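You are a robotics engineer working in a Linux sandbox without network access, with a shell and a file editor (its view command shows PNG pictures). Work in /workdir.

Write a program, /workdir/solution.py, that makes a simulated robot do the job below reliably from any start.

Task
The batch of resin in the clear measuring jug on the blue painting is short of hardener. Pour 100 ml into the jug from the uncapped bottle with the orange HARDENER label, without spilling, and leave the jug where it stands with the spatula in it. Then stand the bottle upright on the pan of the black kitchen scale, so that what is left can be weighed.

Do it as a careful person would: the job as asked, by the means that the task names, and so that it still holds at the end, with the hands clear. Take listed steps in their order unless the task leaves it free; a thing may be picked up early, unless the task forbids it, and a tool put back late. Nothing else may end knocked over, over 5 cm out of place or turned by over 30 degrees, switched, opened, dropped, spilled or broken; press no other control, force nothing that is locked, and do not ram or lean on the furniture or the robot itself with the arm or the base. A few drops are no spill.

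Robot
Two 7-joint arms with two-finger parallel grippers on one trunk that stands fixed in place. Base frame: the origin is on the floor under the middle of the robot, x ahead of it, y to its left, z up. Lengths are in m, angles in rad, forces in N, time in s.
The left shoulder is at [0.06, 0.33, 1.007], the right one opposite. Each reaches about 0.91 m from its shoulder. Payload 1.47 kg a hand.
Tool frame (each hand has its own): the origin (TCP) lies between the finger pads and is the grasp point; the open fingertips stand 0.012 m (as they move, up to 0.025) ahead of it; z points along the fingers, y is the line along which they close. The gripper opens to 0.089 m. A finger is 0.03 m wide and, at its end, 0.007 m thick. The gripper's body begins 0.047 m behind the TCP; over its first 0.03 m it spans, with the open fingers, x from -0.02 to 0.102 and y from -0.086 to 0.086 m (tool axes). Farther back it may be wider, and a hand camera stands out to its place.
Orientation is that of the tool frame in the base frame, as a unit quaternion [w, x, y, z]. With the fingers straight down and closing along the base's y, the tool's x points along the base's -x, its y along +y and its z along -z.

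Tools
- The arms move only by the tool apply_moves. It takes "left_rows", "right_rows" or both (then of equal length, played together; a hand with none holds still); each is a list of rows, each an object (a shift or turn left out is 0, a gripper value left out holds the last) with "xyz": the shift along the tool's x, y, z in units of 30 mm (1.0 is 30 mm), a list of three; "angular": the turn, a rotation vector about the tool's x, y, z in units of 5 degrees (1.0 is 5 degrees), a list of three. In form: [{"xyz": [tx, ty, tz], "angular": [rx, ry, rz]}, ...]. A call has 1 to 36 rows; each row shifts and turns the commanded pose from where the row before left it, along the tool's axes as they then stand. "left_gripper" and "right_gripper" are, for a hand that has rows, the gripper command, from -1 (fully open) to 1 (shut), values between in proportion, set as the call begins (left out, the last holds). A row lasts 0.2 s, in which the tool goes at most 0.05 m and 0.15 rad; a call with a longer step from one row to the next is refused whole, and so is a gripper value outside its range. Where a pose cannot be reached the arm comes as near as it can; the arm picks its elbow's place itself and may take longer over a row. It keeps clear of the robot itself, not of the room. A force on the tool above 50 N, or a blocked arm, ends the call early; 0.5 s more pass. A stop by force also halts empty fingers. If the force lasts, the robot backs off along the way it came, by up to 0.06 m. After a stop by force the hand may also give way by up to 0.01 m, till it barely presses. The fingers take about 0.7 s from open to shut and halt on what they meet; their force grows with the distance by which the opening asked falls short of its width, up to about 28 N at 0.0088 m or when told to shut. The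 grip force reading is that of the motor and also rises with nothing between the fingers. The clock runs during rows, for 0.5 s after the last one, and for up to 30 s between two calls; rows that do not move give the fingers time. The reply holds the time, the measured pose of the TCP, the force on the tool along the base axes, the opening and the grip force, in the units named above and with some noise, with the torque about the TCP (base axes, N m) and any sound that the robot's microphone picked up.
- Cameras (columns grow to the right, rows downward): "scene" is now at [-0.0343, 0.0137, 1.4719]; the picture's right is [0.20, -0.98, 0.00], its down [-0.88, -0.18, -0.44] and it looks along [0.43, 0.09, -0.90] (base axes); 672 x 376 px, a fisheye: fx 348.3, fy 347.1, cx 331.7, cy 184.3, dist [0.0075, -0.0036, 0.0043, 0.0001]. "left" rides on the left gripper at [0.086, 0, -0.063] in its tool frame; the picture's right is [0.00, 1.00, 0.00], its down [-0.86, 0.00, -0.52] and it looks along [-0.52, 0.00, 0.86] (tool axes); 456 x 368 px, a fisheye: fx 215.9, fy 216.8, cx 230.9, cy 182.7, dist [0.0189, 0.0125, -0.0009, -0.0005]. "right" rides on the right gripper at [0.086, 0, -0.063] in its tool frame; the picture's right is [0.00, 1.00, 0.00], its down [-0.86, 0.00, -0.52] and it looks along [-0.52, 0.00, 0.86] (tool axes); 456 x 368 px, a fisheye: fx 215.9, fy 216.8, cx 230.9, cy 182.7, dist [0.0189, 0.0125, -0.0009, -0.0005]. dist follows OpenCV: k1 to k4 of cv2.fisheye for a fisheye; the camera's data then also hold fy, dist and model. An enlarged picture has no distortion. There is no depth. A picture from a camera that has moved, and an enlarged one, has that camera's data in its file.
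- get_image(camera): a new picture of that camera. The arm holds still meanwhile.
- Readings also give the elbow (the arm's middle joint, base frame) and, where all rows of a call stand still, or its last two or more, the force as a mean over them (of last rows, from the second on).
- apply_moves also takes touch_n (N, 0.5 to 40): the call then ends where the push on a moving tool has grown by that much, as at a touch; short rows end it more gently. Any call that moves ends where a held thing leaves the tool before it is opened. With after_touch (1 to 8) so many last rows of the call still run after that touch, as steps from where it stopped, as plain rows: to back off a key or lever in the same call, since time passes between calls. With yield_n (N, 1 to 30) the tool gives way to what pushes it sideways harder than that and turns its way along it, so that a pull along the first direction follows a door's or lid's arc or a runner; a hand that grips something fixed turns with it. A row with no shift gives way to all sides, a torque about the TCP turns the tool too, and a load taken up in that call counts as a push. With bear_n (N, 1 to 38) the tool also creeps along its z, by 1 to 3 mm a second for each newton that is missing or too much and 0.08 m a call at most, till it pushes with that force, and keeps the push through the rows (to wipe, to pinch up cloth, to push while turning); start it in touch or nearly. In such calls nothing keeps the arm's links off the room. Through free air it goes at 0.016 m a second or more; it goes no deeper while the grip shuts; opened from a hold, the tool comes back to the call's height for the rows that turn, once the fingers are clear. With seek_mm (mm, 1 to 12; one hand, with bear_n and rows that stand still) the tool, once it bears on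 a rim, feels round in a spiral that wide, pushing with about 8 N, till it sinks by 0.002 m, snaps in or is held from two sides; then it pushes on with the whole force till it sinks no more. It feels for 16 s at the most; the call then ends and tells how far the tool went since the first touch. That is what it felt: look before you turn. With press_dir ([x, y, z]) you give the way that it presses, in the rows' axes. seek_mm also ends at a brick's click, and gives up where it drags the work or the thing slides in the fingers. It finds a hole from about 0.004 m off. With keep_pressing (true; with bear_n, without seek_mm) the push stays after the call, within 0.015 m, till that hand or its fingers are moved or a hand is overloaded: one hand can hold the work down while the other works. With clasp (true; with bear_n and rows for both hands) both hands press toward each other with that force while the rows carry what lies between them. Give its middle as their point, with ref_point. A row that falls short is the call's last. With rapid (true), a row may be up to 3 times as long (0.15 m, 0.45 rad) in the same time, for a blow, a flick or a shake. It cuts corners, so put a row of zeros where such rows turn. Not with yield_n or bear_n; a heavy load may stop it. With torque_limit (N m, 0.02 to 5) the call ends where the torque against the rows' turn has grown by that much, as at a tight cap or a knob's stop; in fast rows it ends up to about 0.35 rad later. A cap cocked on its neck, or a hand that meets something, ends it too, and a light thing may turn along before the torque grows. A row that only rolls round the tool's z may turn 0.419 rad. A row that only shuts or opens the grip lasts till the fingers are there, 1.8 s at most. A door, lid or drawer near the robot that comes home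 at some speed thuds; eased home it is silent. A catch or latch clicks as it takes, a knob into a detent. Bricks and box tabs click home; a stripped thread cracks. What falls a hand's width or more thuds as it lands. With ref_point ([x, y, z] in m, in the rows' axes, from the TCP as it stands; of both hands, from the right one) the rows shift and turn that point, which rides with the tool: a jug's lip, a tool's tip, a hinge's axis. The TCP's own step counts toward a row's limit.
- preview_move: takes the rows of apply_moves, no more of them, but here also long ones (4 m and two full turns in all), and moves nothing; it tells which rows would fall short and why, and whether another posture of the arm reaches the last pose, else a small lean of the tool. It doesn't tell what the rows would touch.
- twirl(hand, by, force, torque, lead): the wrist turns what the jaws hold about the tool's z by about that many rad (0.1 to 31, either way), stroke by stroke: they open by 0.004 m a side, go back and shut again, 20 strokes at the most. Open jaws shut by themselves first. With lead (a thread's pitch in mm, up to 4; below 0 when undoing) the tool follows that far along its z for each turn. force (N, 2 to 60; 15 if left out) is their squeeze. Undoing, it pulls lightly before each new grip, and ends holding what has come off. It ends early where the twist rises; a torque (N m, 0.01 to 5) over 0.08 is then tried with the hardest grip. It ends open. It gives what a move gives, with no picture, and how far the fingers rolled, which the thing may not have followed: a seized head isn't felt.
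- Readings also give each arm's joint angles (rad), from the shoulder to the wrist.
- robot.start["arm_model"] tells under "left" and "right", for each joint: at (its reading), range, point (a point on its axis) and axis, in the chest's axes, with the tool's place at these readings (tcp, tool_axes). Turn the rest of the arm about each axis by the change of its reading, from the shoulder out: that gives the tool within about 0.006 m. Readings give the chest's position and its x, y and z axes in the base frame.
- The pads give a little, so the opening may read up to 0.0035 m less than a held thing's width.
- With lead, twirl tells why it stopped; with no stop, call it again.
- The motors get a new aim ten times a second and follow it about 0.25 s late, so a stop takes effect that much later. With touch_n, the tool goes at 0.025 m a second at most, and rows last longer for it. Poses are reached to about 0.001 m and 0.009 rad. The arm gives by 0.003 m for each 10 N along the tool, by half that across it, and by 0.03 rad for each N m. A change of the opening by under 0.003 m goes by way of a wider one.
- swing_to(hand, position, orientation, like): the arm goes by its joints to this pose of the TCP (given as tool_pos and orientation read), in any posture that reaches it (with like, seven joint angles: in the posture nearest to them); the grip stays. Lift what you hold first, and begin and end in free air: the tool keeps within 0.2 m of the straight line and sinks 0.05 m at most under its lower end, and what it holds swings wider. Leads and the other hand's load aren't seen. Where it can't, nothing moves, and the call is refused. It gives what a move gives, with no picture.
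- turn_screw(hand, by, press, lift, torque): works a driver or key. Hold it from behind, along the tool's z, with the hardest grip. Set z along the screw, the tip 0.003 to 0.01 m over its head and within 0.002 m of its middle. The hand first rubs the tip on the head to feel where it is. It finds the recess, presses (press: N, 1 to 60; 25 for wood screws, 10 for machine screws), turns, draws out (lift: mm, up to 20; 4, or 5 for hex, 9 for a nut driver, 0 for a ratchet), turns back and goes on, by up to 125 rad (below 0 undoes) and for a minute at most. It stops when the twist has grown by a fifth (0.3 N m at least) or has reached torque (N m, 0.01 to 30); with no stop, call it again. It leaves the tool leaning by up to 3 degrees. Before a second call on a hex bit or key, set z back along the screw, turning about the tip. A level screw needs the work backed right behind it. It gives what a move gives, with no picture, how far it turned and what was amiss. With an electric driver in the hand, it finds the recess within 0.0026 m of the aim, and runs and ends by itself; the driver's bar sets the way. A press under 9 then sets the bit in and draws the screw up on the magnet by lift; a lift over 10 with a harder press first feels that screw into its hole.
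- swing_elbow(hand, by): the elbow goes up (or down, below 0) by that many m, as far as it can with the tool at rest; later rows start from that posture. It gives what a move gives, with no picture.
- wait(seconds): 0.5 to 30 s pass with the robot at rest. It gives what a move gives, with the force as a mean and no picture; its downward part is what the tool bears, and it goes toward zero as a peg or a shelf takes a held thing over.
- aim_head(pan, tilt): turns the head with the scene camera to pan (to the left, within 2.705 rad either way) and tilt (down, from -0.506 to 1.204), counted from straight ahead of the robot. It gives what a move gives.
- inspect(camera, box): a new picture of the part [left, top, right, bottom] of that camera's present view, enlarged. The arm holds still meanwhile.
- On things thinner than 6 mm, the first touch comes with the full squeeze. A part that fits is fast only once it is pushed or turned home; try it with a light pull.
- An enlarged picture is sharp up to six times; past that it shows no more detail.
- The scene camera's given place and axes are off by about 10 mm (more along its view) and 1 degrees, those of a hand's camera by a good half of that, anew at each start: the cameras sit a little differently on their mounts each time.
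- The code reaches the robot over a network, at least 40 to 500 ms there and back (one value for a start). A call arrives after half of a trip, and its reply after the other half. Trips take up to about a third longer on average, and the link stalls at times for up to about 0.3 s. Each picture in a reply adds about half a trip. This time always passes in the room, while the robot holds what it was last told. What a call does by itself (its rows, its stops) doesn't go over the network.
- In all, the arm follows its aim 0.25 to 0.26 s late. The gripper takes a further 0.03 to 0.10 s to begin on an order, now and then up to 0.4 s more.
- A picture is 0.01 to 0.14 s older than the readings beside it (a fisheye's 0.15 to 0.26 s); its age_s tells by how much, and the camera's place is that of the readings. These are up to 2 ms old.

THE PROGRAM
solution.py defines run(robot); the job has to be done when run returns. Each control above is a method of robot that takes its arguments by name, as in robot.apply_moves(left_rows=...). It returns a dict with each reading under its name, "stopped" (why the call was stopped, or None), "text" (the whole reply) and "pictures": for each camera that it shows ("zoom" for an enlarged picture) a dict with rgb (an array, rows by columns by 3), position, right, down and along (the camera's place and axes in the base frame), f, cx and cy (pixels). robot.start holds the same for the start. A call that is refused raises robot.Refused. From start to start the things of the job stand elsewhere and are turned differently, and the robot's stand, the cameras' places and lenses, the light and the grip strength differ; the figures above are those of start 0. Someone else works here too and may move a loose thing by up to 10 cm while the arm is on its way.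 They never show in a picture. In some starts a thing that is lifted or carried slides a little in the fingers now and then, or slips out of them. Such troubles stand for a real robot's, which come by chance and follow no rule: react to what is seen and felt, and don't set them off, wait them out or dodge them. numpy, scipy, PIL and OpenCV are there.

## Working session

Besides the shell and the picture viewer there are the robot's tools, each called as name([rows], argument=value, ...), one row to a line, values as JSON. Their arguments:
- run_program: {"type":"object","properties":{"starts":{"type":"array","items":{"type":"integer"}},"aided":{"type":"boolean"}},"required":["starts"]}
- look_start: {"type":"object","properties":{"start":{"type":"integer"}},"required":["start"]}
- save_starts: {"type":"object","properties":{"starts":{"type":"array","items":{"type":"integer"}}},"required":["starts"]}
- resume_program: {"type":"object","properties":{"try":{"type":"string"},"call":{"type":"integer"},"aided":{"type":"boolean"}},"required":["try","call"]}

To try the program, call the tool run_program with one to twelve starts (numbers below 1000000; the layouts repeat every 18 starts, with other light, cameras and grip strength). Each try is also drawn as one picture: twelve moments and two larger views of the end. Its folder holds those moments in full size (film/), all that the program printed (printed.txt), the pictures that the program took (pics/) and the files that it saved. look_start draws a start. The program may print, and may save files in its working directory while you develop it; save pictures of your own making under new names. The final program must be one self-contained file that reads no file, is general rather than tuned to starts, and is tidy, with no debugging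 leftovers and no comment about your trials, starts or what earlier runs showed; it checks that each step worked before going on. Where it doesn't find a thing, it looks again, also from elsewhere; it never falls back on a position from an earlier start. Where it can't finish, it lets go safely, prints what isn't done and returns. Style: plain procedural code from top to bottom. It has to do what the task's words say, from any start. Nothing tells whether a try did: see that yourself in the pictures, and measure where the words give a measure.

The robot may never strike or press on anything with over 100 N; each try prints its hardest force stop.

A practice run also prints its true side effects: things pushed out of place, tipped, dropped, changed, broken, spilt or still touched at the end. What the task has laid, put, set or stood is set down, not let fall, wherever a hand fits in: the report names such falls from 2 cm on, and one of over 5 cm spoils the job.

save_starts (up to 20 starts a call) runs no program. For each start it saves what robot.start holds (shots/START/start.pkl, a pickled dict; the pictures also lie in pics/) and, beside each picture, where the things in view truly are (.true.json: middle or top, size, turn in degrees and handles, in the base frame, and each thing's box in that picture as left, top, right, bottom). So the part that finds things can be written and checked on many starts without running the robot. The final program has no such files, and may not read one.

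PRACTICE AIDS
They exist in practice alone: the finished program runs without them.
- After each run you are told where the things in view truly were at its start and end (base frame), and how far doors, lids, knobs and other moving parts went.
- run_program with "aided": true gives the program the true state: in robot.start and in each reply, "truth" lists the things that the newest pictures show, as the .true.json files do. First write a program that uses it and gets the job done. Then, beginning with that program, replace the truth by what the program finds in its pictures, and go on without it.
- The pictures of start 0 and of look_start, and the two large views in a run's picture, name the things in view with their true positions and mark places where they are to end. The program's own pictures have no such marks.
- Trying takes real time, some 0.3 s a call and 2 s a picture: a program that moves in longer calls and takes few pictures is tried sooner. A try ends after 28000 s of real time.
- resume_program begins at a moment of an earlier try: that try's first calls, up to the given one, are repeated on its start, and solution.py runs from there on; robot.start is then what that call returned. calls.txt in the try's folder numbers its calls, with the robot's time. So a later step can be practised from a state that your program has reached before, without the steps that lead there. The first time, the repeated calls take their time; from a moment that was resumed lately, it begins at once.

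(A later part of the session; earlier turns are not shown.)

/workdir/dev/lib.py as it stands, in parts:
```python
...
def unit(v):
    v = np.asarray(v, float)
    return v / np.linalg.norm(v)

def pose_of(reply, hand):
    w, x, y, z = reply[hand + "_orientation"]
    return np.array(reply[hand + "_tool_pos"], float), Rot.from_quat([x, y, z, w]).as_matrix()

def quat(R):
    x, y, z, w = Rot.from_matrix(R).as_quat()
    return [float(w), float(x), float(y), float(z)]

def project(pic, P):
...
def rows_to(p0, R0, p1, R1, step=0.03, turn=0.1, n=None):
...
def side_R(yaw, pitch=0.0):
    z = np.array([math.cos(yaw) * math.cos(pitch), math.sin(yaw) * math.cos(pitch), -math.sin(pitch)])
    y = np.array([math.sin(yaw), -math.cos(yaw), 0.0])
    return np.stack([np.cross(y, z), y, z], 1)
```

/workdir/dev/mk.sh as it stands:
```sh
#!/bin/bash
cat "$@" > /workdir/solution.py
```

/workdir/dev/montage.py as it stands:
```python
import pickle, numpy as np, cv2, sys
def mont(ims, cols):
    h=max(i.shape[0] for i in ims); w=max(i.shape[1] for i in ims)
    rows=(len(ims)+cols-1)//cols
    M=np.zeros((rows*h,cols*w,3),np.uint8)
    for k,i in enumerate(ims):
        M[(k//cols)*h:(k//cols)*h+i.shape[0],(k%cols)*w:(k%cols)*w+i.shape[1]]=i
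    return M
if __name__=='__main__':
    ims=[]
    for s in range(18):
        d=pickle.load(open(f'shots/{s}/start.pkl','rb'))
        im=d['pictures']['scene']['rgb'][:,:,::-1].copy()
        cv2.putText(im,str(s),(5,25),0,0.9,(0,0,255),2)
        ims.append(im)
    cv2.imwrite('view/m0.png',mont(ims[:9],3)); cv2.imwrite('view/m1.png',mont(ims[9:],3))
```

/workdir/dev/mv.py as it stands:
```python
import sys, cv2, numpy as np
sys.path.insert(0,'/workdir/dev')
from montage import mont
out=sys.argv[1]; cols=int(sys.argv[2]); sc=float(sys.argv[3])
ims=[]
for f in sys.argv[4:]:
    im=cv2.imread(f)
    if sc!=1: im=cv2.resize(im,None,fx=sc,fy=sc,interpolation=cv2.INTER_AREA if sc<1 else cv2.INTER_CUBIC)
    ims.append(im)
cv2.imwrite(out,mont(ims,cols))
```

```bash
cd /workdir; cat > dev/aid.py <<'E'
np.set_printoptions(precision=4, suppress=True, linewidth=200)
d = math.radians
class S: pass
def go(robot, hand, p, R=None, step=0.03, turn=0.1, **kw):
    p0, R0 = pose_of(S.r, hand)
    R = R0 if R is None else R
    rows = rows_to(p0, R0, np.asarray(p, float), R, step, turn)
    for i in range(0, len(rows), 36):
        S.r = robot.apply_moves(**{hand + "_rows": rows[i:i + 36]}, **kw)
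        if S.r["stopped"]: print("STOP", S.r["stopped"]); break
    p1, R1 = pose_of(S.r, hand)
    print("go", hand, np.asarray(p), "err", p1 - p, Rot.from_matrix(R1 @ R.T).as_rotvec(), S.r[hand + "_joint angles"], "t", S.r["time_s"])
def truth(r):
    return {t["name"]: t for t in r["truth"]}
def zoom(robot, pic, cam, c, half):
    u, v = project(pic, c)
    H, W = pic["rgb"].shape[:2]
    u = min(max(u, half), W - half); v = min(max(v, half), H - half)
    return robot.inspect(camera=cam, box=[int(u - half), int(v - half), int(u + half), int(v + half)])
def weigh(robot, sec=30):
    S.r = robot.wait(seconds=sec)
    print("weigh", S.r["left_mean force"], S.r["left_ft_torque"], S.r["left_opening"], S.r["left_finger_force"], "t", S.r["time_s"])
    return -S.r["left_mean force"][2]
E
cat > dev/e2.py <<'E'
def run(robot):
    S.r = robot.start
    T = truth(S.r)
    b = np.array(T["hardener bottle"]["centre"]); b[2] = 0.86
    go(robot, "right", [0.3, -0.38, 1.3])
    R = side_R(d(-10), d(15))
    f = unit(R[:, 2] * [1, 1, 0])
    g = b + [0, 0, 0.105]
    S.r = robot.swing_to(hand="left", position=list(g - 0.12 * f + [0, 0, 0.2]), orientation=quat(R), like=[0.8, -0.2, 0, 2.2, -1.8, 0.6, 2.1])
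    print(S.r["text"])
    robot.aim_head(pan=-0.1, tilt=0.8)
    robot.get_image(camera="left")
    go(robot, "left", g - 0.12 * f + [0, 0, 0.04])
    pic = robot.get_image(camera="left")["pictures"]["left"]
    zoom(robot, pic, "left", b + [0, 0, 0.11], 130)
    robot.get_image(camera="right")
    robot.get_image(camera="scene")
    weigh(robot)
    go(robot, "left", g, touch_n=5)
    robot.get_image(camera="left")
    S.r = robot.apply_moves(left_rows=[{}] * 5, left_gripper=1)
    print(S.r["text"])
    go(robot, "left", g + [0, 0, 0.12], step=0.02)
    robot.get_image(camera="left")
    robot.get_image(camera="right")
    r = robot.get_image(camera="scene"); print(truth(r)["hardener bottle"])
    weigh(robot); weigh(robot); weigh(robot)
E
dev/mk.sh dev/lib.py dev/aid.py dev/e2.py
```

```text
(no output)
```

run_program(starts=[0], aided=true)

```text
start 0: the program ran to its end; ended at 148 s after 20 calls; force stops 0; side effects: hardener bottle is still touched; picture: runs/003_start0/film.png
truly, at the start (base frame, m): hardener bottle middle [0.563, -0.112, 0.951], turned 72.0 degrees; measuring jug middle [0.541, 0.391, 1.009], turned -90.0 degrees; kitchen scale pan top [0.538, -0.32, 0.878], turned -90.0 degrees; mixing cup middle [0.45, -0.15, 0.906], turned -90.0 degrees; stand cup middle [0.449, 0.177, 0.89], turned -70.0 degrees; silicone spatula middle [0.576, 0.362, 1.048], turned -106.0 degrees
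truly, at the end (base frame, m): hardener bottle middle [0.566, -0.113, 1.032], turned 67.0 degrees; kitchen scale pan top [0.538, -0.32, 0.878], turned -90.0 degrees; mixing cup middle [0.45, -0.15, 0.906], turned -90.0 degrees; mixing cup middle [0.67, -0.05, 0.906], turned -90.0 degrees; notched spreader middle [0.471, 0.004, 0.861], turned -98.0 degrees; microfibre cloth middle [0.714, -0.178, 0.863], its own corners [[0.653, -0.113, 0.863], [0.651, -0.233, 0.866], [0.771, -0.242, 0.863], [0.773, -0.121, 0.863]], 100% lying open; mixing cup middle [0.705, 0.073, 0.906], turned -90.0 degrees; kitchen scale middle [0.52, -0.32, 0.869], turned -90.0 degrees; heat gun switch middle [0.82, -0.206, 0.916], slid to 0.0 (shut 0.0, open 0.012); heat gun middle [0.82, -0.205, 0.889], turned -90.0 degrees; kitchen scale tare button middle [0.434, -0.375, 0.879], slid to -0.0 (shut 0.0, open 0.002); lid middle [0.52, -0.5, 1.038], turned -115.0 degrees; stand cup middle [0.449, 0.177, 0.89], turned -70.0 degrees; stand cup middle [0.665, 0.195, 0.89], turned -10.0 degrees; fourth drawer middle [0.538, 0.0, 0.719], slid to 0.0 (shut 0.0, open 0.36); alcohol spray bottle trigger middle [0.93, 0.009, 1.04], turned to -0.0 degrees (shut 0.0, open 20.0)
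truly, parts that move: kitchen scale tare button slides from 0 (shut) to 2 (open) mm: -0 at the start, -0 to -0 on the way, -0 at the end; fourth drawer slides from 0 (shut) to 360 (open) mm: 0 at the start, 0 to 0 on the way, 0 at the end; heat gun switch slides from 0 (shut) to 12 (open) mm: 0 at the start, 0 to 0 on the way, 0 at the end; alcohol spray bottle trigger turns from 0 (shut) to 20 (open) degrees: -0 at the start, -0 to -0 on the way, -0 at the end
time_s: 8.2
left_tool_pos: [0.4446, -0.0913, 1.1648]
left_orientation: [0.054, 0.791, -0.069, 0.606]
left_ft_force: [-0.3, -0.1, -0.2]
left_ft_torque: [0.03, 0.0, 0.02]
left_opening: 0.0888
left_finger_force: 0.2
left_joint angles: [0.88, -0.164, 0.175, 2.114, -1.529, 0.824, 1.852]
left_elbow: [0.0524, 0.3225, 1.3055]
right_tool_pos: [0.3001, -0.3799, 1.3006]
right_orientation: [0.0, 0.0, 1.0, 0.0]
right_ft_force: [0.3, 0.2, 0.1]
right_ft_torque: [-0.02, 0.03, 0.0]
right_opening: 0.0887
right_finger_force: 0.1
right_joint angles: [0.754, -0.536, -0.442, 1.407, -0.274, 2.21, -2.939]
right_elbow: [-0.002, -0.422, 1.2814]
chest position: [-0.0001, -0.0001, 1.0071]
chest axes: [[1.0, 0.0, 0.0], [0.0, 1.0, 0.0], [0.0, 0.0, 1.0]]
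head pan, tilt: [0.199, 1.112]
go left [ 0.4448 -0.0912  1.005 ] err [-0.0005 -0.0004  0.0003] [-0.0017 -0.0011 -0.0014] [0.867, 0.051, 0.222, 2.274, -1.852, 0.925, 2.327] t 12.0
weigh [0.03, 0.02, 0.02] [0.0, -0.02, -0.01] 0.0888 0.0 t 44.3
go left [ 0.563 -0.112  0.965] err [ 0.0015  0.001  -0.0009] [0. 0. 0.] [0.799, 0.374, 0.086, 1.957, -2.053, 0.794, 2.393] t 50.2
time_s: 52.7
left_tool_pos: [0.5643, -0.1112, 0.9645]
left_orientation: [0.056, 0.791, -0.069, 0.606]
left_ft_force: [-0.4, -0.8, 2.0]
left_mean force: [-0.69, -1.19, 1.49]
left_ft_torque: [0.0, 0.1, -0.01]
left_opening: 0.0685
left_finger_force: 27.9
left_joint angles: [0.798, 0.372, 0.086, 1.958, -2.058, 0.791, 2.398]
left_elbow: [0.1645, 0.2142, 1.26]
right_tool_pos: [0.3, -0.38, 1.3006]
right_orientation: [0.0, 0.0, 1.0, 0.0]
right_ft_force: [0.3, -0.2, 0.2]
right_mean force: [-0.02, 0.02, -0.06]
right_ft_torque: [0.02, 0.0, 0.0]
right_opening: 0.0887
right_finger_force: 0.0
right_joint angles: [0.754, -0.536, -0.442, 1.407, -0.274, 2.21, -2.939]
right_elbow: [-0.002, -0.422, 1.2814]
left joints allow a turn about the tool's z of: [5.585, -0.698]
chest position: [-0.0002, -0.0001, 1.0071]
chest axes: [[1.0, 0.0, 0.0001], [0.0, 1.0, 0.0], [-0.0001, 0.0, 1.0]]
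head pan, tilt: [-0.098, 0.801]
go left [ 0.563 -0.112  1.085] err [ 0.0015 -0.0008 -0.0007] [ 0.0083 -0.002  -0.0012] [0.766, 0.197, 0.103, 1.89, -1.812, 0.693, 2.063] t 54.9
{'name': 'hardener bottle', 'centre': [0.566, -0.113, 1.032], 'size': [0.07, 0.07, 0.183], 'yaw': 67.0, 'tilt': 0, 'foot_top_z': [0.941, 1.124]}
weigh [0.0, -0.02, -3.62] [0.02, 0.01, 0.03] 0.0676 28.4 t 86.8
weigh [0.03, -0.03, -3.69] [-0.02, -0.01, 0.01] 0.0676 28.1 t 117.5
weigh [0.0, -0.04, -3.61] [0.02, 0.02, -0.02] 0.0676 28.8 t 148.2
```

```bash
cd /workdir; ls runs/003_start0/pics/*.png; cat runs/003_start0/calls.txt | tr '\n' ';'; cd runs/003_start0/pics; python3 ../../../dev/mv.py /workdir/view/a.png 3 1 $(ls *.png | tail -n +4 | tail -n +2)
```

```text
runs/003_start0/pics/000_left.png
runs/003_start0/pics/000_right.png
runs/003_start0/pics/000_scene.png
runs/003_start0/pics/005_left.png
runs/003_start0/pics/007_left.png
runs/003_start0/pics/008_zoom.png
runs/003_start0/pics/009_right.png
runs/003_start0/pics/010_scene.png
runs/003_start0/pics/015_left.png
runs/003_start0/pics/018_left.png
runs/003_start0/pics/019_right.png
runs/003_start0/pics/021_scene.png
1 2.5 s apply_moves;2 8.2 s swing_to;3 9.6 s aim_head;4 9.9 s get_image;5 12.0 s apply_moves;6 12.3 s get_image;7 12.7 s inspect;8 13.0 s get_image;9 13.5 s get_image;10 44.3 s wait;11 50.2 s apply_moves;12 50.5 s get_image;13 52.7 s apply_moves;14 54.9 s apply_moves;15 55.1 s get_image;16 55.5 s get_image;17 55.9 s get_image;18 86.8 s wait;19 117.5 s wait;20 148.2 s wait;
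```

View /workdir/view/a.png

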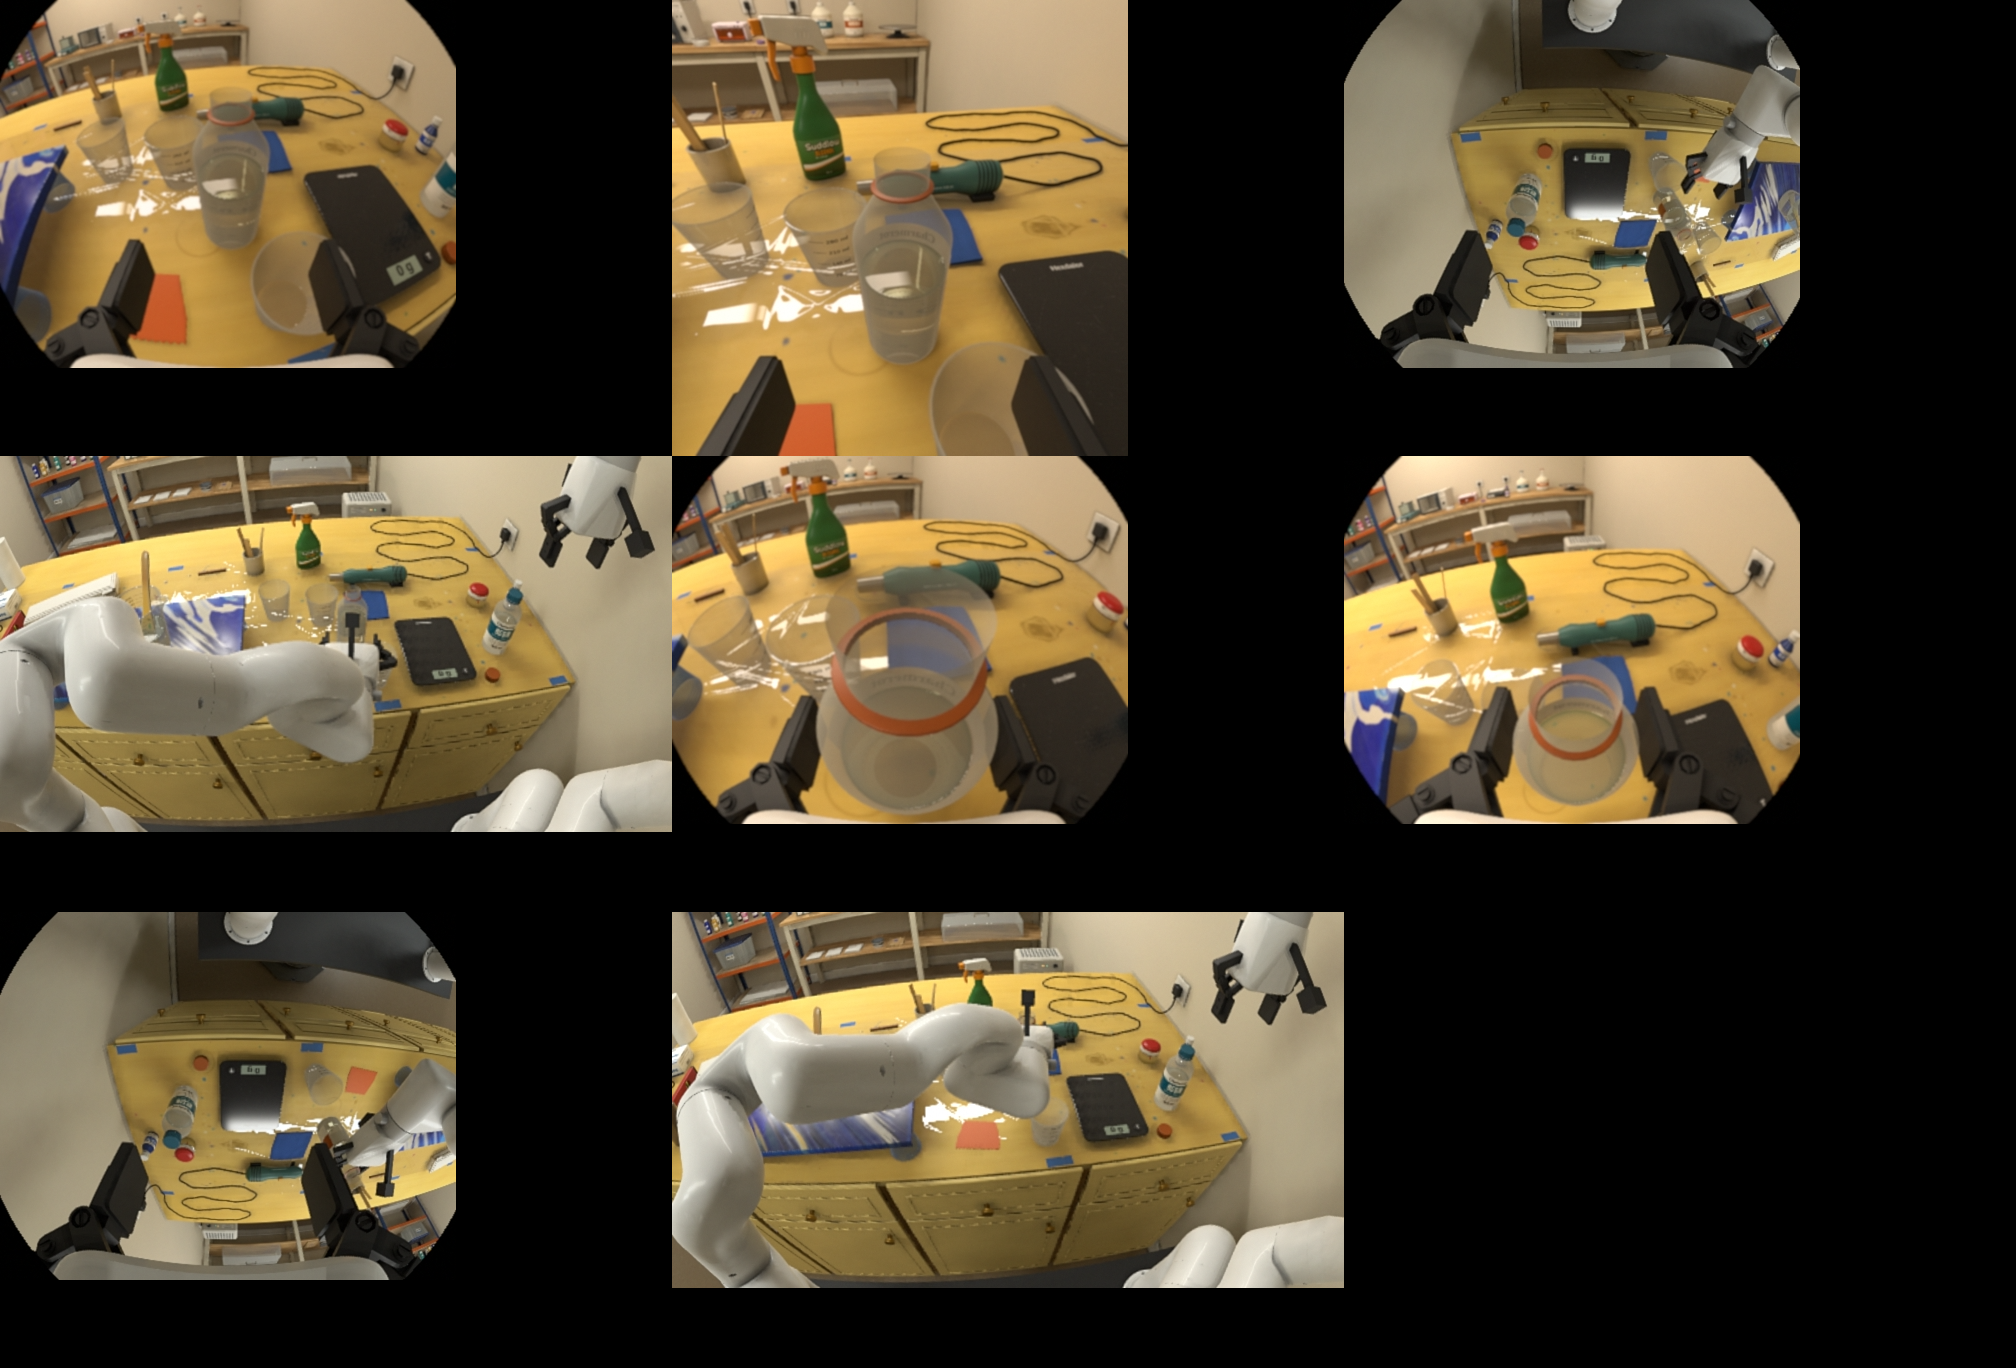

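View /workdir/runs/003_start0/film.png

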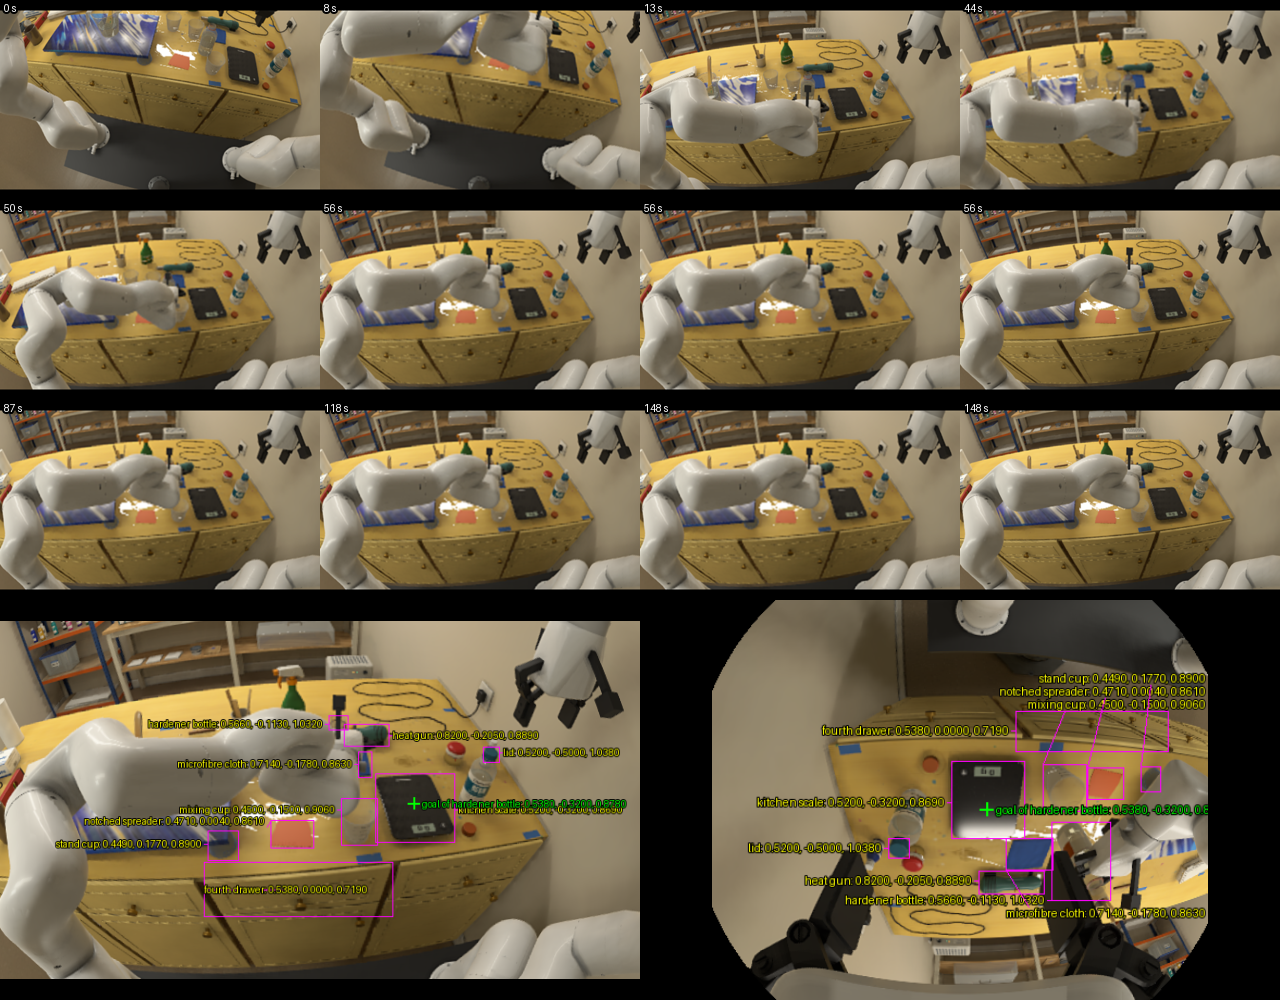

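```bash
cd /workdir; cat > dev/e3.py <<'E'
def inhand(robot, tag):
    r = robot.get_image(camera="left")
    t = truth(r).get("hardener bottle")
    p, R = pose_of(S.r, "left")
    print("HAND", tag, None if t is None else (np.array(t["centre"]) - p, t["tilt"], t["yaw"]), S.r["left_opening"], S.r["left_finger_force"], S.r["time_s"], S.r.get("sound"))
def run(robot):
    S.r = robot.start
    T = truth(S.r)
    b = np.array(T["hardener bottle"]["centre"]); b[2] = 0.86
    go(robot, "right", [0.3, -0.38, 1.3])
    R = side_R(d(-10), d(15))
    f = unit(R[:, 2] * [1, 1, 0])
    g = b + [0, 0, 0.10]
    S.r = robot.swing_to(hand="left", position=list(g - 0.12 * f + [0, 0, 0.2]), orientation=quat(R), like=[0.8, -0.2, 0, 2.2, -1.8, 0.6, 2.1])
    go(robot, "left", g - 0.12 * f + [0, 0, 0.04])
    b2 = np.array(truth(robot.get_image(camera="left"))["hardener bottle"]["centre"]); b2[2] = 0.86
    print("HAND moved", b2 - b)
    g = b2 + [0, 0, 0.10]
    go(robot, "left", g - 0.12 * f + [0, 0, 0.04])
    go(robot, "left", g, touch_n=5)
    inhand(robot, "open")
    S.r = robot.apply_moves(left_rows=[{}] * 5, left_gripper=1)
    inhand(robot, "shut")
    for dz in (0.01, 0.03, 0.06, 0.12):
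        go(robot, "left", g + [0, 0, dz], step=0.005)
        inhand(robot, dz)
    weigh(robot, 20)
    inhand(robot, "wait")
    go(robot, "left", g + [0, 0.1, 0.16], step=0.01)
    inhand(robot, "side")
    go(robot, "left", g + [0, 0, 0.12], step=0.03)
    inhand(robot, "fast")
    go(robot, "left", g + [0, 0, 0.2], step=0.02)
    inhand(robot, "fast up")
    print("HAND w", weigh(robot, 30))
E
dev/mk.sh dev/lib.py dev/aid.py dev/e3.py
```

```text
(no output)
```

run_program(starts=[0,18,1,2], aided=true)

```text
start 0: the program ran to its end; ended at 90 s after 26 calls; force stops 0; side effects: hardener bottle is still touched; picture: runs/004_start0/film.png
truly, at the start (base frame, m): hardener bottle middle [0.563, -0.112, 0.951], turned 72.0 degrees; measuring jug middle [0.541, 0.391, 1.009], turned -90.0 degrees; kitchen scale pan top [0.538, -0.32, 0.878], turned -90.0 degrees; mixing cup middle [0.45, -0.15, 0.906], turned -90.0 degrees; stand cup middle [0.449, 0.177, 0.89], turned -70.0 degrees; silicone spatula middle [0.576, 0.362, 1.048], turned -106.0 degrees
truly, at the end (base frame, m): hardener bottle middle [0.562, -0.111, 1.152], turned 72.0 degrees; measuring jug middle [0.541, 0.391, 1.009], turned -90.0 degrees; kitchen scale pan top [0.538, -0.32, 0.878], turned -90.0 degrees; mixing cup middle [0.452, -0.152, 0.906], turned -93.0 degrees; mixing cup middle [0.67, -0.05, 0.906], turned -90.0 degrees; notched spreader middle [0.471, 0.004, 0.861], turned -98.0 degrees; microfibre cloth middle [0.714, -0.178, 0.863], its own corners [[0.653, -0.113, 0.863], [0.651, -0.233, 0.866], [0.771, -0.242, 0.863], [0.773, -0.121, 0.863]], 100% lying open; mixing cup middle [0.705, 0.073, 0.906], turned -90.0 degrees; kitchen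 scale middle [0.52, -0.32, 0.869], turned -90.0 degrees; lid middle [0.52, -0.5, 1.038], turned -115.0 degrees; heat gun switch middle [0.82, -0.206, 0.916], slid to 0.0 (shut 0.0, open 0.012); heat gun middle [0.82, -0.205, 0.889], turned -90.0 degrees; alcohol spray bottle trigger middle [0.93, 0.009, 1.04], turned to -0.0 degrees (shut 0.0, open 20.0); stand cup middle [0.449, 0.177, 0.89], turned -70.0 degrees; stand cup middle [0.665, 0.195, 0.89], turned -10.0 degrees; resin bottle middle [0.52, -0.5, 0.951], turned -115.0 degrees
truly, parts that move: fourth drawer slides from 0 (shut) to 360 (open) mm: 0 at the start, 0 to 0 on the way, 0 at the end; kitchen scale tare button slides from 0 (shut) to 2 (open) mm: -0 at the start, -0 to -0 on the way, -0 at the end; heat gun switch slides from 0 (shut) to 12 (open) mm: 0 at the start, 0 to 0 on the way, 0 at the end; alcohol spray bottle trigger turns from 0 (shut) to 20 (open) degrees: -0 at the start, -0 to -0 on the way, -0 at the end
go right [ 0.3  -0.38  1.3 ] err [ 0.0002 -0.0001  0.0004] [0.004 0.002 0.002] [0.756, -0.536, -0.443, 1.407, -0.274, 2.21, -2.941] t 2.5
go left [ 0.4448 -0.0912  1.    ] err [-0.0006 -0.0012  0.0008] [-0.0002 -0.0028 -0.    ] [0.862, 0.063, 0.23, 2.269, -1.852, 0.932, 2.33] t 10.2
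HAND moved [0. 0. 0.]
go left [ 0.4448 -0.0912  1.    ] err [0.0003 0.0012 0.0001] [0.0001 0.0012 0.0001] [0.86, 0.059, 0.229, 2.276, -1.855, 0.927, 2.332] t 11.5
go left [ 0.563 -0.112  0.96 ] err [ 0.0021 -0.0003  0.    ] [ 0.0001  0.0016 -0.0001] [0.812, 0.384, 0.075, 1.95, -2.046, 0.798, 2.393] t 17.3
HAND open (array([-0.0021,  0.0003, -0.009 ]), 0, 72.0) 0.0888 0.1 17.3 None
HAND shut (array([-0.0022,  0.0004, -0.0082]), 0, 72.0) 0.0685 27.7 19.9 None
go left [ 0.563 -0.112  0.97 ] err [-0.0009  0.0002 -0.001 ] [0.0001 0.0012 0.0001] [0.812, 0.361, 0.079, 1.958, -2.033, 0.791, 2.374] t 21.6
HAND 0.01 (array([-0.0021,  0.0008, -0.008 ]), 0, 72.0) 0.0685 28.0 21.6 None
go left [ 0.563 -0.112  0.99 ] err [-0.0002  0.0006  0.0002] [-0.0017 -0.0011 -0.0013] [0.803, 0.325, 0.08, 1.953, -1.997, 0.77, 2.323] t 23.8
HAND 0.03 (array([-0.0018,  0.0004, -0.0092]), 0, 72.0) 0.0685 27.9 23.8 None
go left [ 0.563 -0.112  1.02 ] err [0.     0.0002 0.0015] [-0.0004  0.     -0.0028] [0.794, 0.276, 0.086, 1.937, -1.937, 0.74, 2.241] t 26.2
HAND 0.06 (array([-0.002 , -0.0002, -0.0085]), 0, 72.0) 0.0685 28.2 26.2 None
go left [ 0.563 -0.112  1.08 ] err [-0.0005 -0.0008 -0.001 ] [ 0.0004 -0.      0.0028] [0.778, 0.199, 0.094, 1.897, -1.812, 0.698, 2.073] t 29.7
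HAND 0.12 (array([-0.0025, -0.0002, -0.009 ]), 0, 72.0) 0.0685 27.7 29.7 None
weigh [0.0, 0.01, -3.68] [0.0, 0.0, 0.0] 0.0685 27.7 t 50.8
HAND wait (array([-0.0024, -0.0001, -0.0087]), 0, 72.0) 0.0685 27.7 50.8 None
go left [ 0.563 -0.012  1.12 ] err [-0.0003  0.0002  0.0004] [0. 0. 0.] [0.67, -0.07, 0.014, 2.105, -1.861, 0.515, 2.047] t 54.2
HAND side (array([-0.0027, -0.0002, -0.0084]), 0, 72.0) 0.0685 27.6 54.2 None
go left [ 0.563 -0.112  1.08 ] err [-0.0017 -0.0014 -0.0003] [ 0.0012 -0.0001 -0.0016] [0.761, 0.197, 0.117, 1.899, -1.81, 0.703, 2.07] t 56.3
HAND fast (array([-0.0023,  0.0004, -0.0087]), 0, 72.0) 0.0685 28.1 56.3 None
go left [ 0.563 -0.112  1.16 ] err [0.001  0.0004 0.0014] [0.0002 0.0028 0.    ] [0.737, 0.126, 0.126, 1.805, -1.609, 0.665, 1.812] t 58.5
HAND fast up (array([-0.002 ,  0.0006, -0.0094]), 0, 72.0) 0.0685 27.6 58.5 None
weigh [0.02, -0.02, -3.65] [-0.04, -0.02, 0.0] 0.0685 28.0 t 89.6
HAND w 3.65

start 18: the program ran to its end; ended at 87 s after 26 calls; force stops 0; side effects: hardener bottle is still touched; picture: runs/004_start18/film.png
truly, at the start (base frame, m): hardener bottle middle [0.563, -0.112, 0.951], turned 72.0 degrees; measuring jug middle [0.541, 0.391, 1.009], turned -90.0 degrees; kitchen scale pan top [0.538, -0.32, 0.878], turned -90.0 degrees; mixing cup middle [0.45, -0.15, 0.906], turned -90.0 degrees; stand cup middle [0.449, 0.177, 0.89], turned -70.0 degrees; silicone spatula middle [0.576, 0.362, 1.048], turned -106.0 degrees
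truly, at the end (base frame, m): hardener bottle middle [0.561, -0.113, 1.139], turned 67.0 degrees; measuring jug middle [0.541, 0.391, 1.009], turned -90.0 degrees; kitchen scale pan top [0.538, -0.32, 0.878], turned -90.0 degrees; mixing cup middle [0.452, -0.153, 0.906], turned -94.0 degrees; mixing cup middle [0.67, -0.05, 0.906], turned -90.0 degrees; notched spreader middle [0.471, 0.004, 0.861], turned -98.0 degrees; microfibre cloth middle [0.714, -0.178, 0.863], its own corners [[0.653, -0.113, 0.863], [0.651, -0.233, 0.866], [0.771, -0.242, 0.863], [0.773, -0.121, 0.863]], 100% lying open; mixing cup middle [0.705, 0.073, 0.906], turned -90.0 degrees; kitchen scale middle [0.52, -0.32, 0.869], turned -90.0 degrees; lid middle [0.52, -0.5, 1.038], turned -115.0 degrees; heat gun switch middle [0.82, -0.206, 0.916], slid to 0.0 (shut 0.0, open 0.012); heat gun middle [0.82, -0.205, 0.889], turned -90.0 degrees; kitchen scale tare button middle [0.434, -0.375, 0.879], slid to -0.0 (shut 0.0, open 0.002); alcohol spray bottle trigger middle [0.93, 0.009, 1.04], turned to -0.0 degrees (shut 0.0, open 20.0); stand cup middle [0.449, 0.177, 0.89], turned -70.0 degrees; stand cup middle [0.665, 0.195, 0.89], turned -10.0 degrees
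truly, parts that move: kitchen scale tare button slides from 0 (shut) to 2 (open) mm: -0 at the start, -0 to -0 on the way, -0 at the end; fourth drawer slides from 0 (shut) to 360 (open) mm: 0 at the start, 0 to 0 on the way, 0 at the end; heat gun switch slides from 0 (shut) to 12 (open) mm: 0 at the start, 0 to 0 on the way, 0 at the end; alcohol spray bottle trigger turns from 0 (shut) to 20 (open) degrees: -0 at the start, -0 to -0 on the way, -0 at the end
go right [ 0.3  -0.38  1.3 ] err [-0.0025 -0.0006 -0.0019] [0.004 0.    0.   ] [0.867, -0.583, -0.469, 1.421, -0.316, 2.225, -2.871] t 2.2
go left [ 0.4448 -0.0912  1.    ] err [0.0023 0.0009 0.0013] [-0.0013 -0.0011  0.0014] [0.826, 0.061, 0.258, 2.272, -1.862, 0.929, 2.335] t 9.7
HAND moved [0. 0. 0.]
go left [ 0.4448 -0.0912  1.    ] err [-0.0008 -0.0005 -0.0004] [ 0.0013  0.0011 -0.0014] [0.829, 0.065, 0.264, 2.274, -1.857, 0.935, 2.335] t 10.7
go left [ 0.563 -0.112  0.96 ] err [-0.0017 -0.0005 -0.0002] [0. 0. 0.] [0.799, 0.379, 0.096, 1.962, -2.051, 0.81, 2.398] t 16.5
HAND open (array([ 0.0017,  0.0005, -0.0088]), 0, 72.0) 0.0888 0.0 16.5 None
HAND shut (array([ 0.0018, -0.0009, -0.0077]), 0, 72.0) 0.0683 28.0 18.5 None
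go left [ 0.563 -0.112  0.97 ] err [ 0.0006 -0.0015  0.0008] [-0.0018 -0.0027 -0.0012] [0.794, 0.365, 0.098, 1.951, -2.039, 0.799, 2.375] t 20.7
HAND 0.01 (array([ 0.0004, -0.0005, -0.0188]), 0, 71.0) 0.0683 27.7 20.7 None
go left [ 0.563 -0.112  0.99 ] err [ 0.0001  0.001  -0.0003] [0.0018 0.0027 0.0012] [0.787, 0.325, 0.099, 1.955, -2.005, 0.775, 2.328] t 23.1
HAND 0.03 (array([-0.0001,  0.    , -0.0197]), 0, 71.0) 0.0683 27.5 23.1 None
go left [ 0.563 -0.112  1.02 ] err [ 0.0001 -0.001  -0.0014] [0. 0. 0.] [0.78, 0.283, 0.105, 1.937, -1.948, 0.749, 2.25] t 25.4
HAND 0.06 (array([-0.0001,  0.    , -0.0196]), 0, 71.0) 0.0683 27.9 25.4 None
go left [ 0.563 -0.112  1.08 ] err [ 0.0019 -0.0003  0.0015] [0. 0. 0.] [0.759, 0.201, 0.11, 1.892, -1.813, 0.696, 2.072] t 28.8
HAND 0.12 (array([ 0.0001,  0.0003, -0.0195]), 0, 71.0) 0.0683 27.4 28.8 None
weigh [0.03, -0.02, -3.71] [-0.02, -0.02, -0.01] 0.0683 27.2 t 49.6
HAND wait (array([ 0.0002,  0.0003, -0.0191]), 0, 71.0) 0.0683 27.2 49.6 None
go left [ 0.563 -0.012  1.12 ] err [0.0003 0.0021 0.0001] [-0.0012  0.0001  0.0016] [0.649, -0.072, 0.031, 2.107, -1.871, 0.511, 2.059] t 52.7
HAND side (array([ 0.0007, -0.0001, -0.0191]), 0, 71.0) 0.0683 28.5 52.7 None
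go left [ 0.563 -0.112  1.08 ] err [0.0014 0.002  0.0002] [-0.0017 -0.0011 -0.0013] [0.738, 0.197, 0.131, 1.899, -1.824, 0.7, 2.08] t 54.3
HAND fast (array([ 0.0006,  0.    , -0.0192]), 0, 71.0) 0.0683 27.7 54.3 None
go left [ 0.563 -0.112  1.16 ] err [-0.0016 -0.0009 -0.0002] [0.0034 0.0025 0.0025] [0.724, 0.124, 0.147, 1.808, -1.613, 0.677, 1.82] t 56.5
HAND fast up (array([-0.0004, -0.0001, -0.0208]), 0, 67.0) 0.0674 28.0 56.5 None
weigh [-0.01, 0.05, -3.7] [-0.03, -0.01, 0.01] 0.0674 28.0 t 87.4
HAND w 3.7

start 1: the program ran to its end; ended at 86 s after 26 calls; force stops 0; side effects: hardener bottle is still touched; picture: runs/004_start1/film.png
truly, at the start (base frame, m): hardener bottle middle [0.515, -0.123, 0.951], turned 72.0 degrees; measuring jug middle [0.491, 0.341, 1.009], turned -90.0 degrees; kitchen scale pan top [0.488, -0.37, 0.878], turned -90.0 degrees; silicone spatula middle [0.526, 0.312, 1.048], turned -106.0 degrees; mixing cup middle [0.4, -0.2, 0.906], turned -90.0 degrees; stand cup middle [0.399, 0.127, 0.89], turned -70.0 degrees
truly, at the end (base frame, m): hardener bottle middle [0.518, -0.125, 1.062], turned 65.0 degrees; measuring jug middle [0.491, 0.341, 1.009], turned -90.0 degrees; kitchen scale pan top [0.488, -0.37, 0.878], turned -90.0 degrees; mixing cup middle [0.62, -0.1, 0.906], turned -90.0 degrees; mixing cup middle [0.4, -0.2, 0.906], turned -90.0 degrees; notched spreader middle [0.421, -0.046, 0.861], turned -98.0 degrees; mixing cup middle [0.655, 0.023, 0.906], turned -90.0 degrees; microfibre cloth middle [0.664, -0.228, 0.863], its own corners [[0.603, -0.163, 0.863], [0.601, -0.283, 0.866], [0.721, -0.292, 0.863], [0.723, -0.171, 0.863]], 100% lying open; lid middle [0.47, -0.55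, 1.038], turned -115.0 degrees; heat gun switch middle [0.77, -0.256, 0.916], slid to 0.0 (shut 0.0, open 0.012); kitchen scale middle [0.47, -0.37, 0.869], turned -90.0 degrees; stand cup middle [0.399, 0.127, 0.89], turned -70.0 degrees; stand cup middle [0.615, 0.145, 0.89], turned -10.0 degrees; alcohol spray bottle trigger middle [0.88, -0.041, 1.04], turned to -0.0 degrees (shut 0.0, open 20.0); heat gun middle [0.77, -0.255, 0.889], turned -90.0 degrees; kitchen scale tare button middle [0.384, -0.425, 0.879], slid to -0.0 (shut 0.0, open 0.002)
truly, parts that move: kitchen scale tare button slides from 0 (shut) to 2 (open) mm: -0 at the start, -0 to -0 on the way, -0 at the end; fourth drawer slides from 0 (shut) to 360 (open) mm: 0 at the start, 0 to 0 on the way, 0 at the end; heat gun switch slides from 0 (shut) to 12 (open) mm: 0 at the start, 0 to 0 on the way, 0 at the end; alcohol spray bottle trigger turns from 0 (shut) to 20 (open) degrees: -0 at the start, -0 to -0 on the way, -0 at the end
go right [ 0.3  -0.38  1.3 ] err [ 0.0012  0.002  -0.0006] [0.002 0.002 0.002] [0.834, -0.557, -0.464, 1.408, -0.298, 2.218, -2.894] t 2.2
go left [ 0.3968 -0.1022  1.    ] err [-0.0001 -0.0002 -0.0003] [-0.0001 -0.0016  0.0001] [0.876, 0.033, 0.344, 2.314, -1.759, 1.021, 2.325] t 9.6
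HAND moved [0. 0. 0.]
go left [ 0.3968 -0.1022  1.    ] err [ 0.0014 -0.0001  0.0003] [ 0.0001  0.0016 -0.0001] [0.874, 0.033, 0.342, 2.311, -1.759, 1.018, 2.323] t 10.6
go left [ 0.515 -0.123  0.96 ] err [-0.0006  0.0011  0.0012] [0. 0. 0.] [0.761, 0.323, 0.243, 2.053, -1.997, 0.913, 2.381] t 16.2
HAND open (array([ 0.0006, -0.0011, -0.0102]), 0, 72.0) 0.0887 0.1 16.2 None
HAND shut (array([ 0.0013, -0.0006, -0.0107]), 0, 72.0) 0.0683 20.6 18.5 None
go left [ 0.515 -0.123  0.97 ] err [ 0.001  -0.0001 -0.0021] [-0.0014  0.0017 -0.0013] [0.757, 0.314, 0.243, 2.044, -1.986, 0.904, 2.361] t 19.8
HAND 0.01 (array([ 0.001 , -0.0009, -0.0099]), 0, 72.0) 0.0683 21.0 19.8 None
go left [ 0.515 -0.123  0.99 ] err [-0.0004 -0.0004  0.0005] [-0.0013 -0.0015  0.0017] [0.75, 0.271, 0.248, 2.042, -1.95, 0.881, 2.313] t 21.7
HAND 0.03 (array([ 0.0014, -0.0006, -0.0105]), 0, 72.0) 0.0683 20.9 21.7 None
go left [ 0.515 -0.123  1.02 ] err [-0.0004 -0.0001  0.0019] [-0.0018 -0.0027 -0.0012] [0.742, 0.216, 0.251, 2.03, -1.899, 0.852, 2.243] t 23.7
HAND 0.06 (array([ 0.0044, -0.0019, -0.0689]), 3, 65.0) 0.0553 20.9 23.7 None
go left [ 0.515 -0.123  1.08 ] err [ 0.0013  0.0009 -0.0016] [0.0034 0.0025 0.0025] [0.721, 0.136, 0.255, 1.986, -1.778, 0.799, 2.08] t 26.9
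HAND 0.12 (array([ 0.0037,  0.0001, -0.0944]), 1, 65.0) 0.0304 20.9 26.9 None
weigh [-0.05, -0.05, -3.66] [-0.01, 0.01, -0.02] 0.0304 21.4 t 47.7
HAND wait (array([ 0.0039, -0.0008, -0.0941]), 1, 65.0) 0.0304 21.4 47.7 None
go left [ 0.515 -0.023  1.12 ] err [ 0.0007 -0.0007 -0.0002] [0. 0. 0.] [0.62, -0.162, 0.162, 2.204, -1.785, 0.588, 2.033] t 51.5
HAND side (array([ 0.0033, -0.0003, -0.0988]), 1, 65.0) 0.0304 21.0 51.5 None
go left [ 0.515 -0.123  1.08 ] err [-0.001   0.0017  0.0004] [0. 0. 0.] [0.707, 0.127, 0.274, 1.991, -1.775, 0.801, 2.075] t 53.9
HAND fast (array([ 0.003 , -0.0007, -0.0984]), 1, 65.0) 0.0304 20.4 53.9 None
go left [ 0.515 -0.123  1.16 ] err [-0.0001 -0.0016 -0.0001] [0.0017 0.0014 0.0011] [0.691, 0.061, 0.281, 1.887, -1.59, 0.768, 1.836] t 55.5
HAND fast up (array([ 0.0031, -0.0004, -0.0989]), 1, 65.0) 0.0304 21.0 55.5 None
weigh [0.02, -0.01, -3.69] [0.0, -0.01, -0.04] 0.0304 20.6 t 86.3
HAND w 3.69

start 2: the program ran to its end; ended at 84 s after 26 calls; force stops 0; side effects: none; picture: runs/004_start2/film.png
truly, at the start (base frame, m): hardener bottle middle [0.577, -0.136, 0.951], turned 97.0 degrees; measuring jug middle [0.541, 0.391, 1.009], turned -90.0 degrees; kitchen scale pan top [0.538, -0.32, 0.878], turned -90.0 degrees; mixing cup middle [0.45, -0.15, 0.906], turned -90.0 degrees; stand cup middle [0.449, 0.177, 0.89], turned -70.0 degrees
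truly, at the end (base frame, m): hardener bottle middle [0.606, -0.143, 0.951], turned 100.0 degrees; kitchen scale pan top [0.538, -0.32, 0.878], turned -90.0 degrees; mixing cup middle [0.483, -0.179, 0.906], turned -110.0 degrees; mixing cup middle [0.67, -0.05, 0.906], turned -90.0 degrees; microfibre cloth middle [0.714, -0.178, 0.863], its own corners [[0.653, -0.113, 0.863], [0.651, -0.233, 0.866], [0.771, -0.242, 0.863], [0.773, -0.121, 0.863]], 100% lying open; kitchen scale middle [0.52, -0.32, 0.869], turned -90.0 degrees; notched spreader middle [0.471, 0.004, 0.861], turned -98.0 degrees; heat gun switch middle [0.82, -0.206, 0.916], slid to 0.0 (shut 0.0, open 0.012); lid middle [0.52, -0.5, 1.038], turned -115.0 degrees; mixing cup middle [0.705, 0.073, 0.906], turned -90.0 degrees; heat gun middle [0.82, -0.205, 0.889], turned -90.0 degrees; kitchen scale tare button middle [0.434, -0.375, 0.879], slid to -0.0 (shut 0.0, open 0.002); alcohol spray bottle trigger middle [0.93, 0.009, 1.04], turned to -0.0 degrees (shut 0.0, open 20.0); resin bottle middle [0.52, -0.5, 0.951], turned -115.0 degrees; stand cup middle [0.449, 0.177, 0.89], turned -70.0 degrees; stand cup middle [0.665, 0.195, 0.89], turned -10.0 degrees
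truly, parts that move: kitchen scale tare button slides from 0 (shut) to 2 (open) mm: -0 at the start, -0 to -0 on the way, -0 at the end; fourth drawer slides from 0 (shut) to 360 (open) mm: 0 at the start, 0 to 0 on the way, 0 at the end; heat gun switch slides from 0 (shut) to 12 (open) mm: 0 at the start, 0 to 0 on the way, 0 at the end; alcohol spray bottle trigger turns from 0 (shut) to 20 (open) degrees: -0 at the start, -0 to -0 on the way, -0 at the end
] [-0.0005 -0.0015 -0.0027] [0.962, 0.14, 0.129, 2.18, -1.854, 0.934, 2.32] t 9.8
HAND moved [0. 0. 0.]
go left [ 0.4588 -0.1152  1.    ] err [-0.0001 -0.0005 -0.001 ] [0.0017 0.0014 0.0011] [0.96, 0.15, 0.131, 2.173, -1.854, 0.937, 2.321] t 11.1
go left [ 0.577 -0.136  0.96 ] err [-0.0009 -0.0024  0.0008] [0. 0. 0.] [0.84, 0.461, 0.065, 1.84, -2.011, 0.801, 2.353] t 16.9
HAND open (array([ 0.0009,  0.0024, -0.0098]), 0, 97.0) 0.0887 0.0 16.9 None
HAND shut (array([ 0.0002,  0.0003, -0.0104]), 0, 95.0) 0.0671 28.5 19.4 None
go left [ 0.577 -0.136  0.97 ] err [ 0.0001 -0.0005 -0.0033] [ 0.0015  0.0027 -0.0015] [0.831, 0.445, 0.065, 1.845, -2.014, 0.785, 2.344] t 20.8
HAND 0.01 (array([-0.0001, -0.0005, -0.0077]), 0, 95.0) 0.0671 27.7 20.8 None
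go left [ 0.577 -0.136  0.99 ] err [0.     0.0012 0.0017] [-0.0018 -0.0027 -0.0012] [0.824, 0.401, 0.068, 1.845, -1.977, 0.764, 2.292] t 22.9
HAND 0.03 (array([ 0.    , -0.0002, -0.0097]), 0, 95.0) 0.0671 28.4 22.9 None
go left [ 0.577 -0.136  1.02 ] err [-0.0001  0.0005  0.0074] [ 0.0019 -0.0002  0.004 ] [0.815, 0.351, 0.075, 1.827, -1.908, 0.74, 2.197] t 25.6
HAND 0.06 (array([ 0.0401, -0.0075, -0.0734]), 7, 100.0) 0.0293 0.9 25.6 None
STOP stopped in row 1 (left hand): the held thing left the tool; the commanded pose is now the measured one
go left [ 0.577 -0.136  1.08 ] err [ 0.0003  0.0014 -0.059 ] [0. 0. 0.] [0.813, 0.358, 0.073, 1.833, -1.918, 0.742, 2.213] t 26.9
HAND 0.12 (array([ 0.0437, -0.0124, -0.067 ]), 10, 100.0) 0.0 21.5 26.9 None
weigh [-0.54, 0.07, 0.59] [-0.01, 0.03, -0.01] 0.0 22.6 t 47.9
HAND wait (array([ 0.0438, -0.0124, -0.0669]), 10, 100.0) 0.0 22.6 47.9 None
STOP stopped in row 3 (left hand): the held thing left the tool; the commanded pose is now the measured one
go left [ 0.577 -0.036  1.12 ] err [-0.0002 -0.0912 -0.0946] [-0.0012  0.0001  0.0016] [0.806, 0.333, 0.072, 1.854, -1.922, 0.735, 2.213] t 49.4
HAND side (array([ 0.0372, -0.0228, -0.0714]), 6, 100.0) 0.0 20.5 49.4 None
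go left [ 0.577 -0.136  1.08 ] err [-0.001  -0.0014 -0.0012] [ 0.003   0.0026 -0.0003] [0.798, 0.288, 0.089, 1.789, -1.791, 0.71, 2.042] t 50.9
HAND fast (array([ 0.03  , -0.0056, -0.1278]), 0, 100.0) 0.0 21.1 50.9 None
go left [ 0.577 -0.136  1.16 ] err [ 0.0007 -0.0007  0.0009] [-0.0016  0.0001 -0.0012] [0.773, 0.218, 0.108, 1.693, -1.597, 0.684, 1.791] t 53.0
HAND fast up (array([ 0.0283, -0.0063, -0.2099]), 0, 100.0) 0.0 20.6 53.0 None
weigh [0.01, -0.01, -0.01] [-0.01, -0.01, -0.02] 0.0 20.9 t 84.0
HAND w 0.01
```

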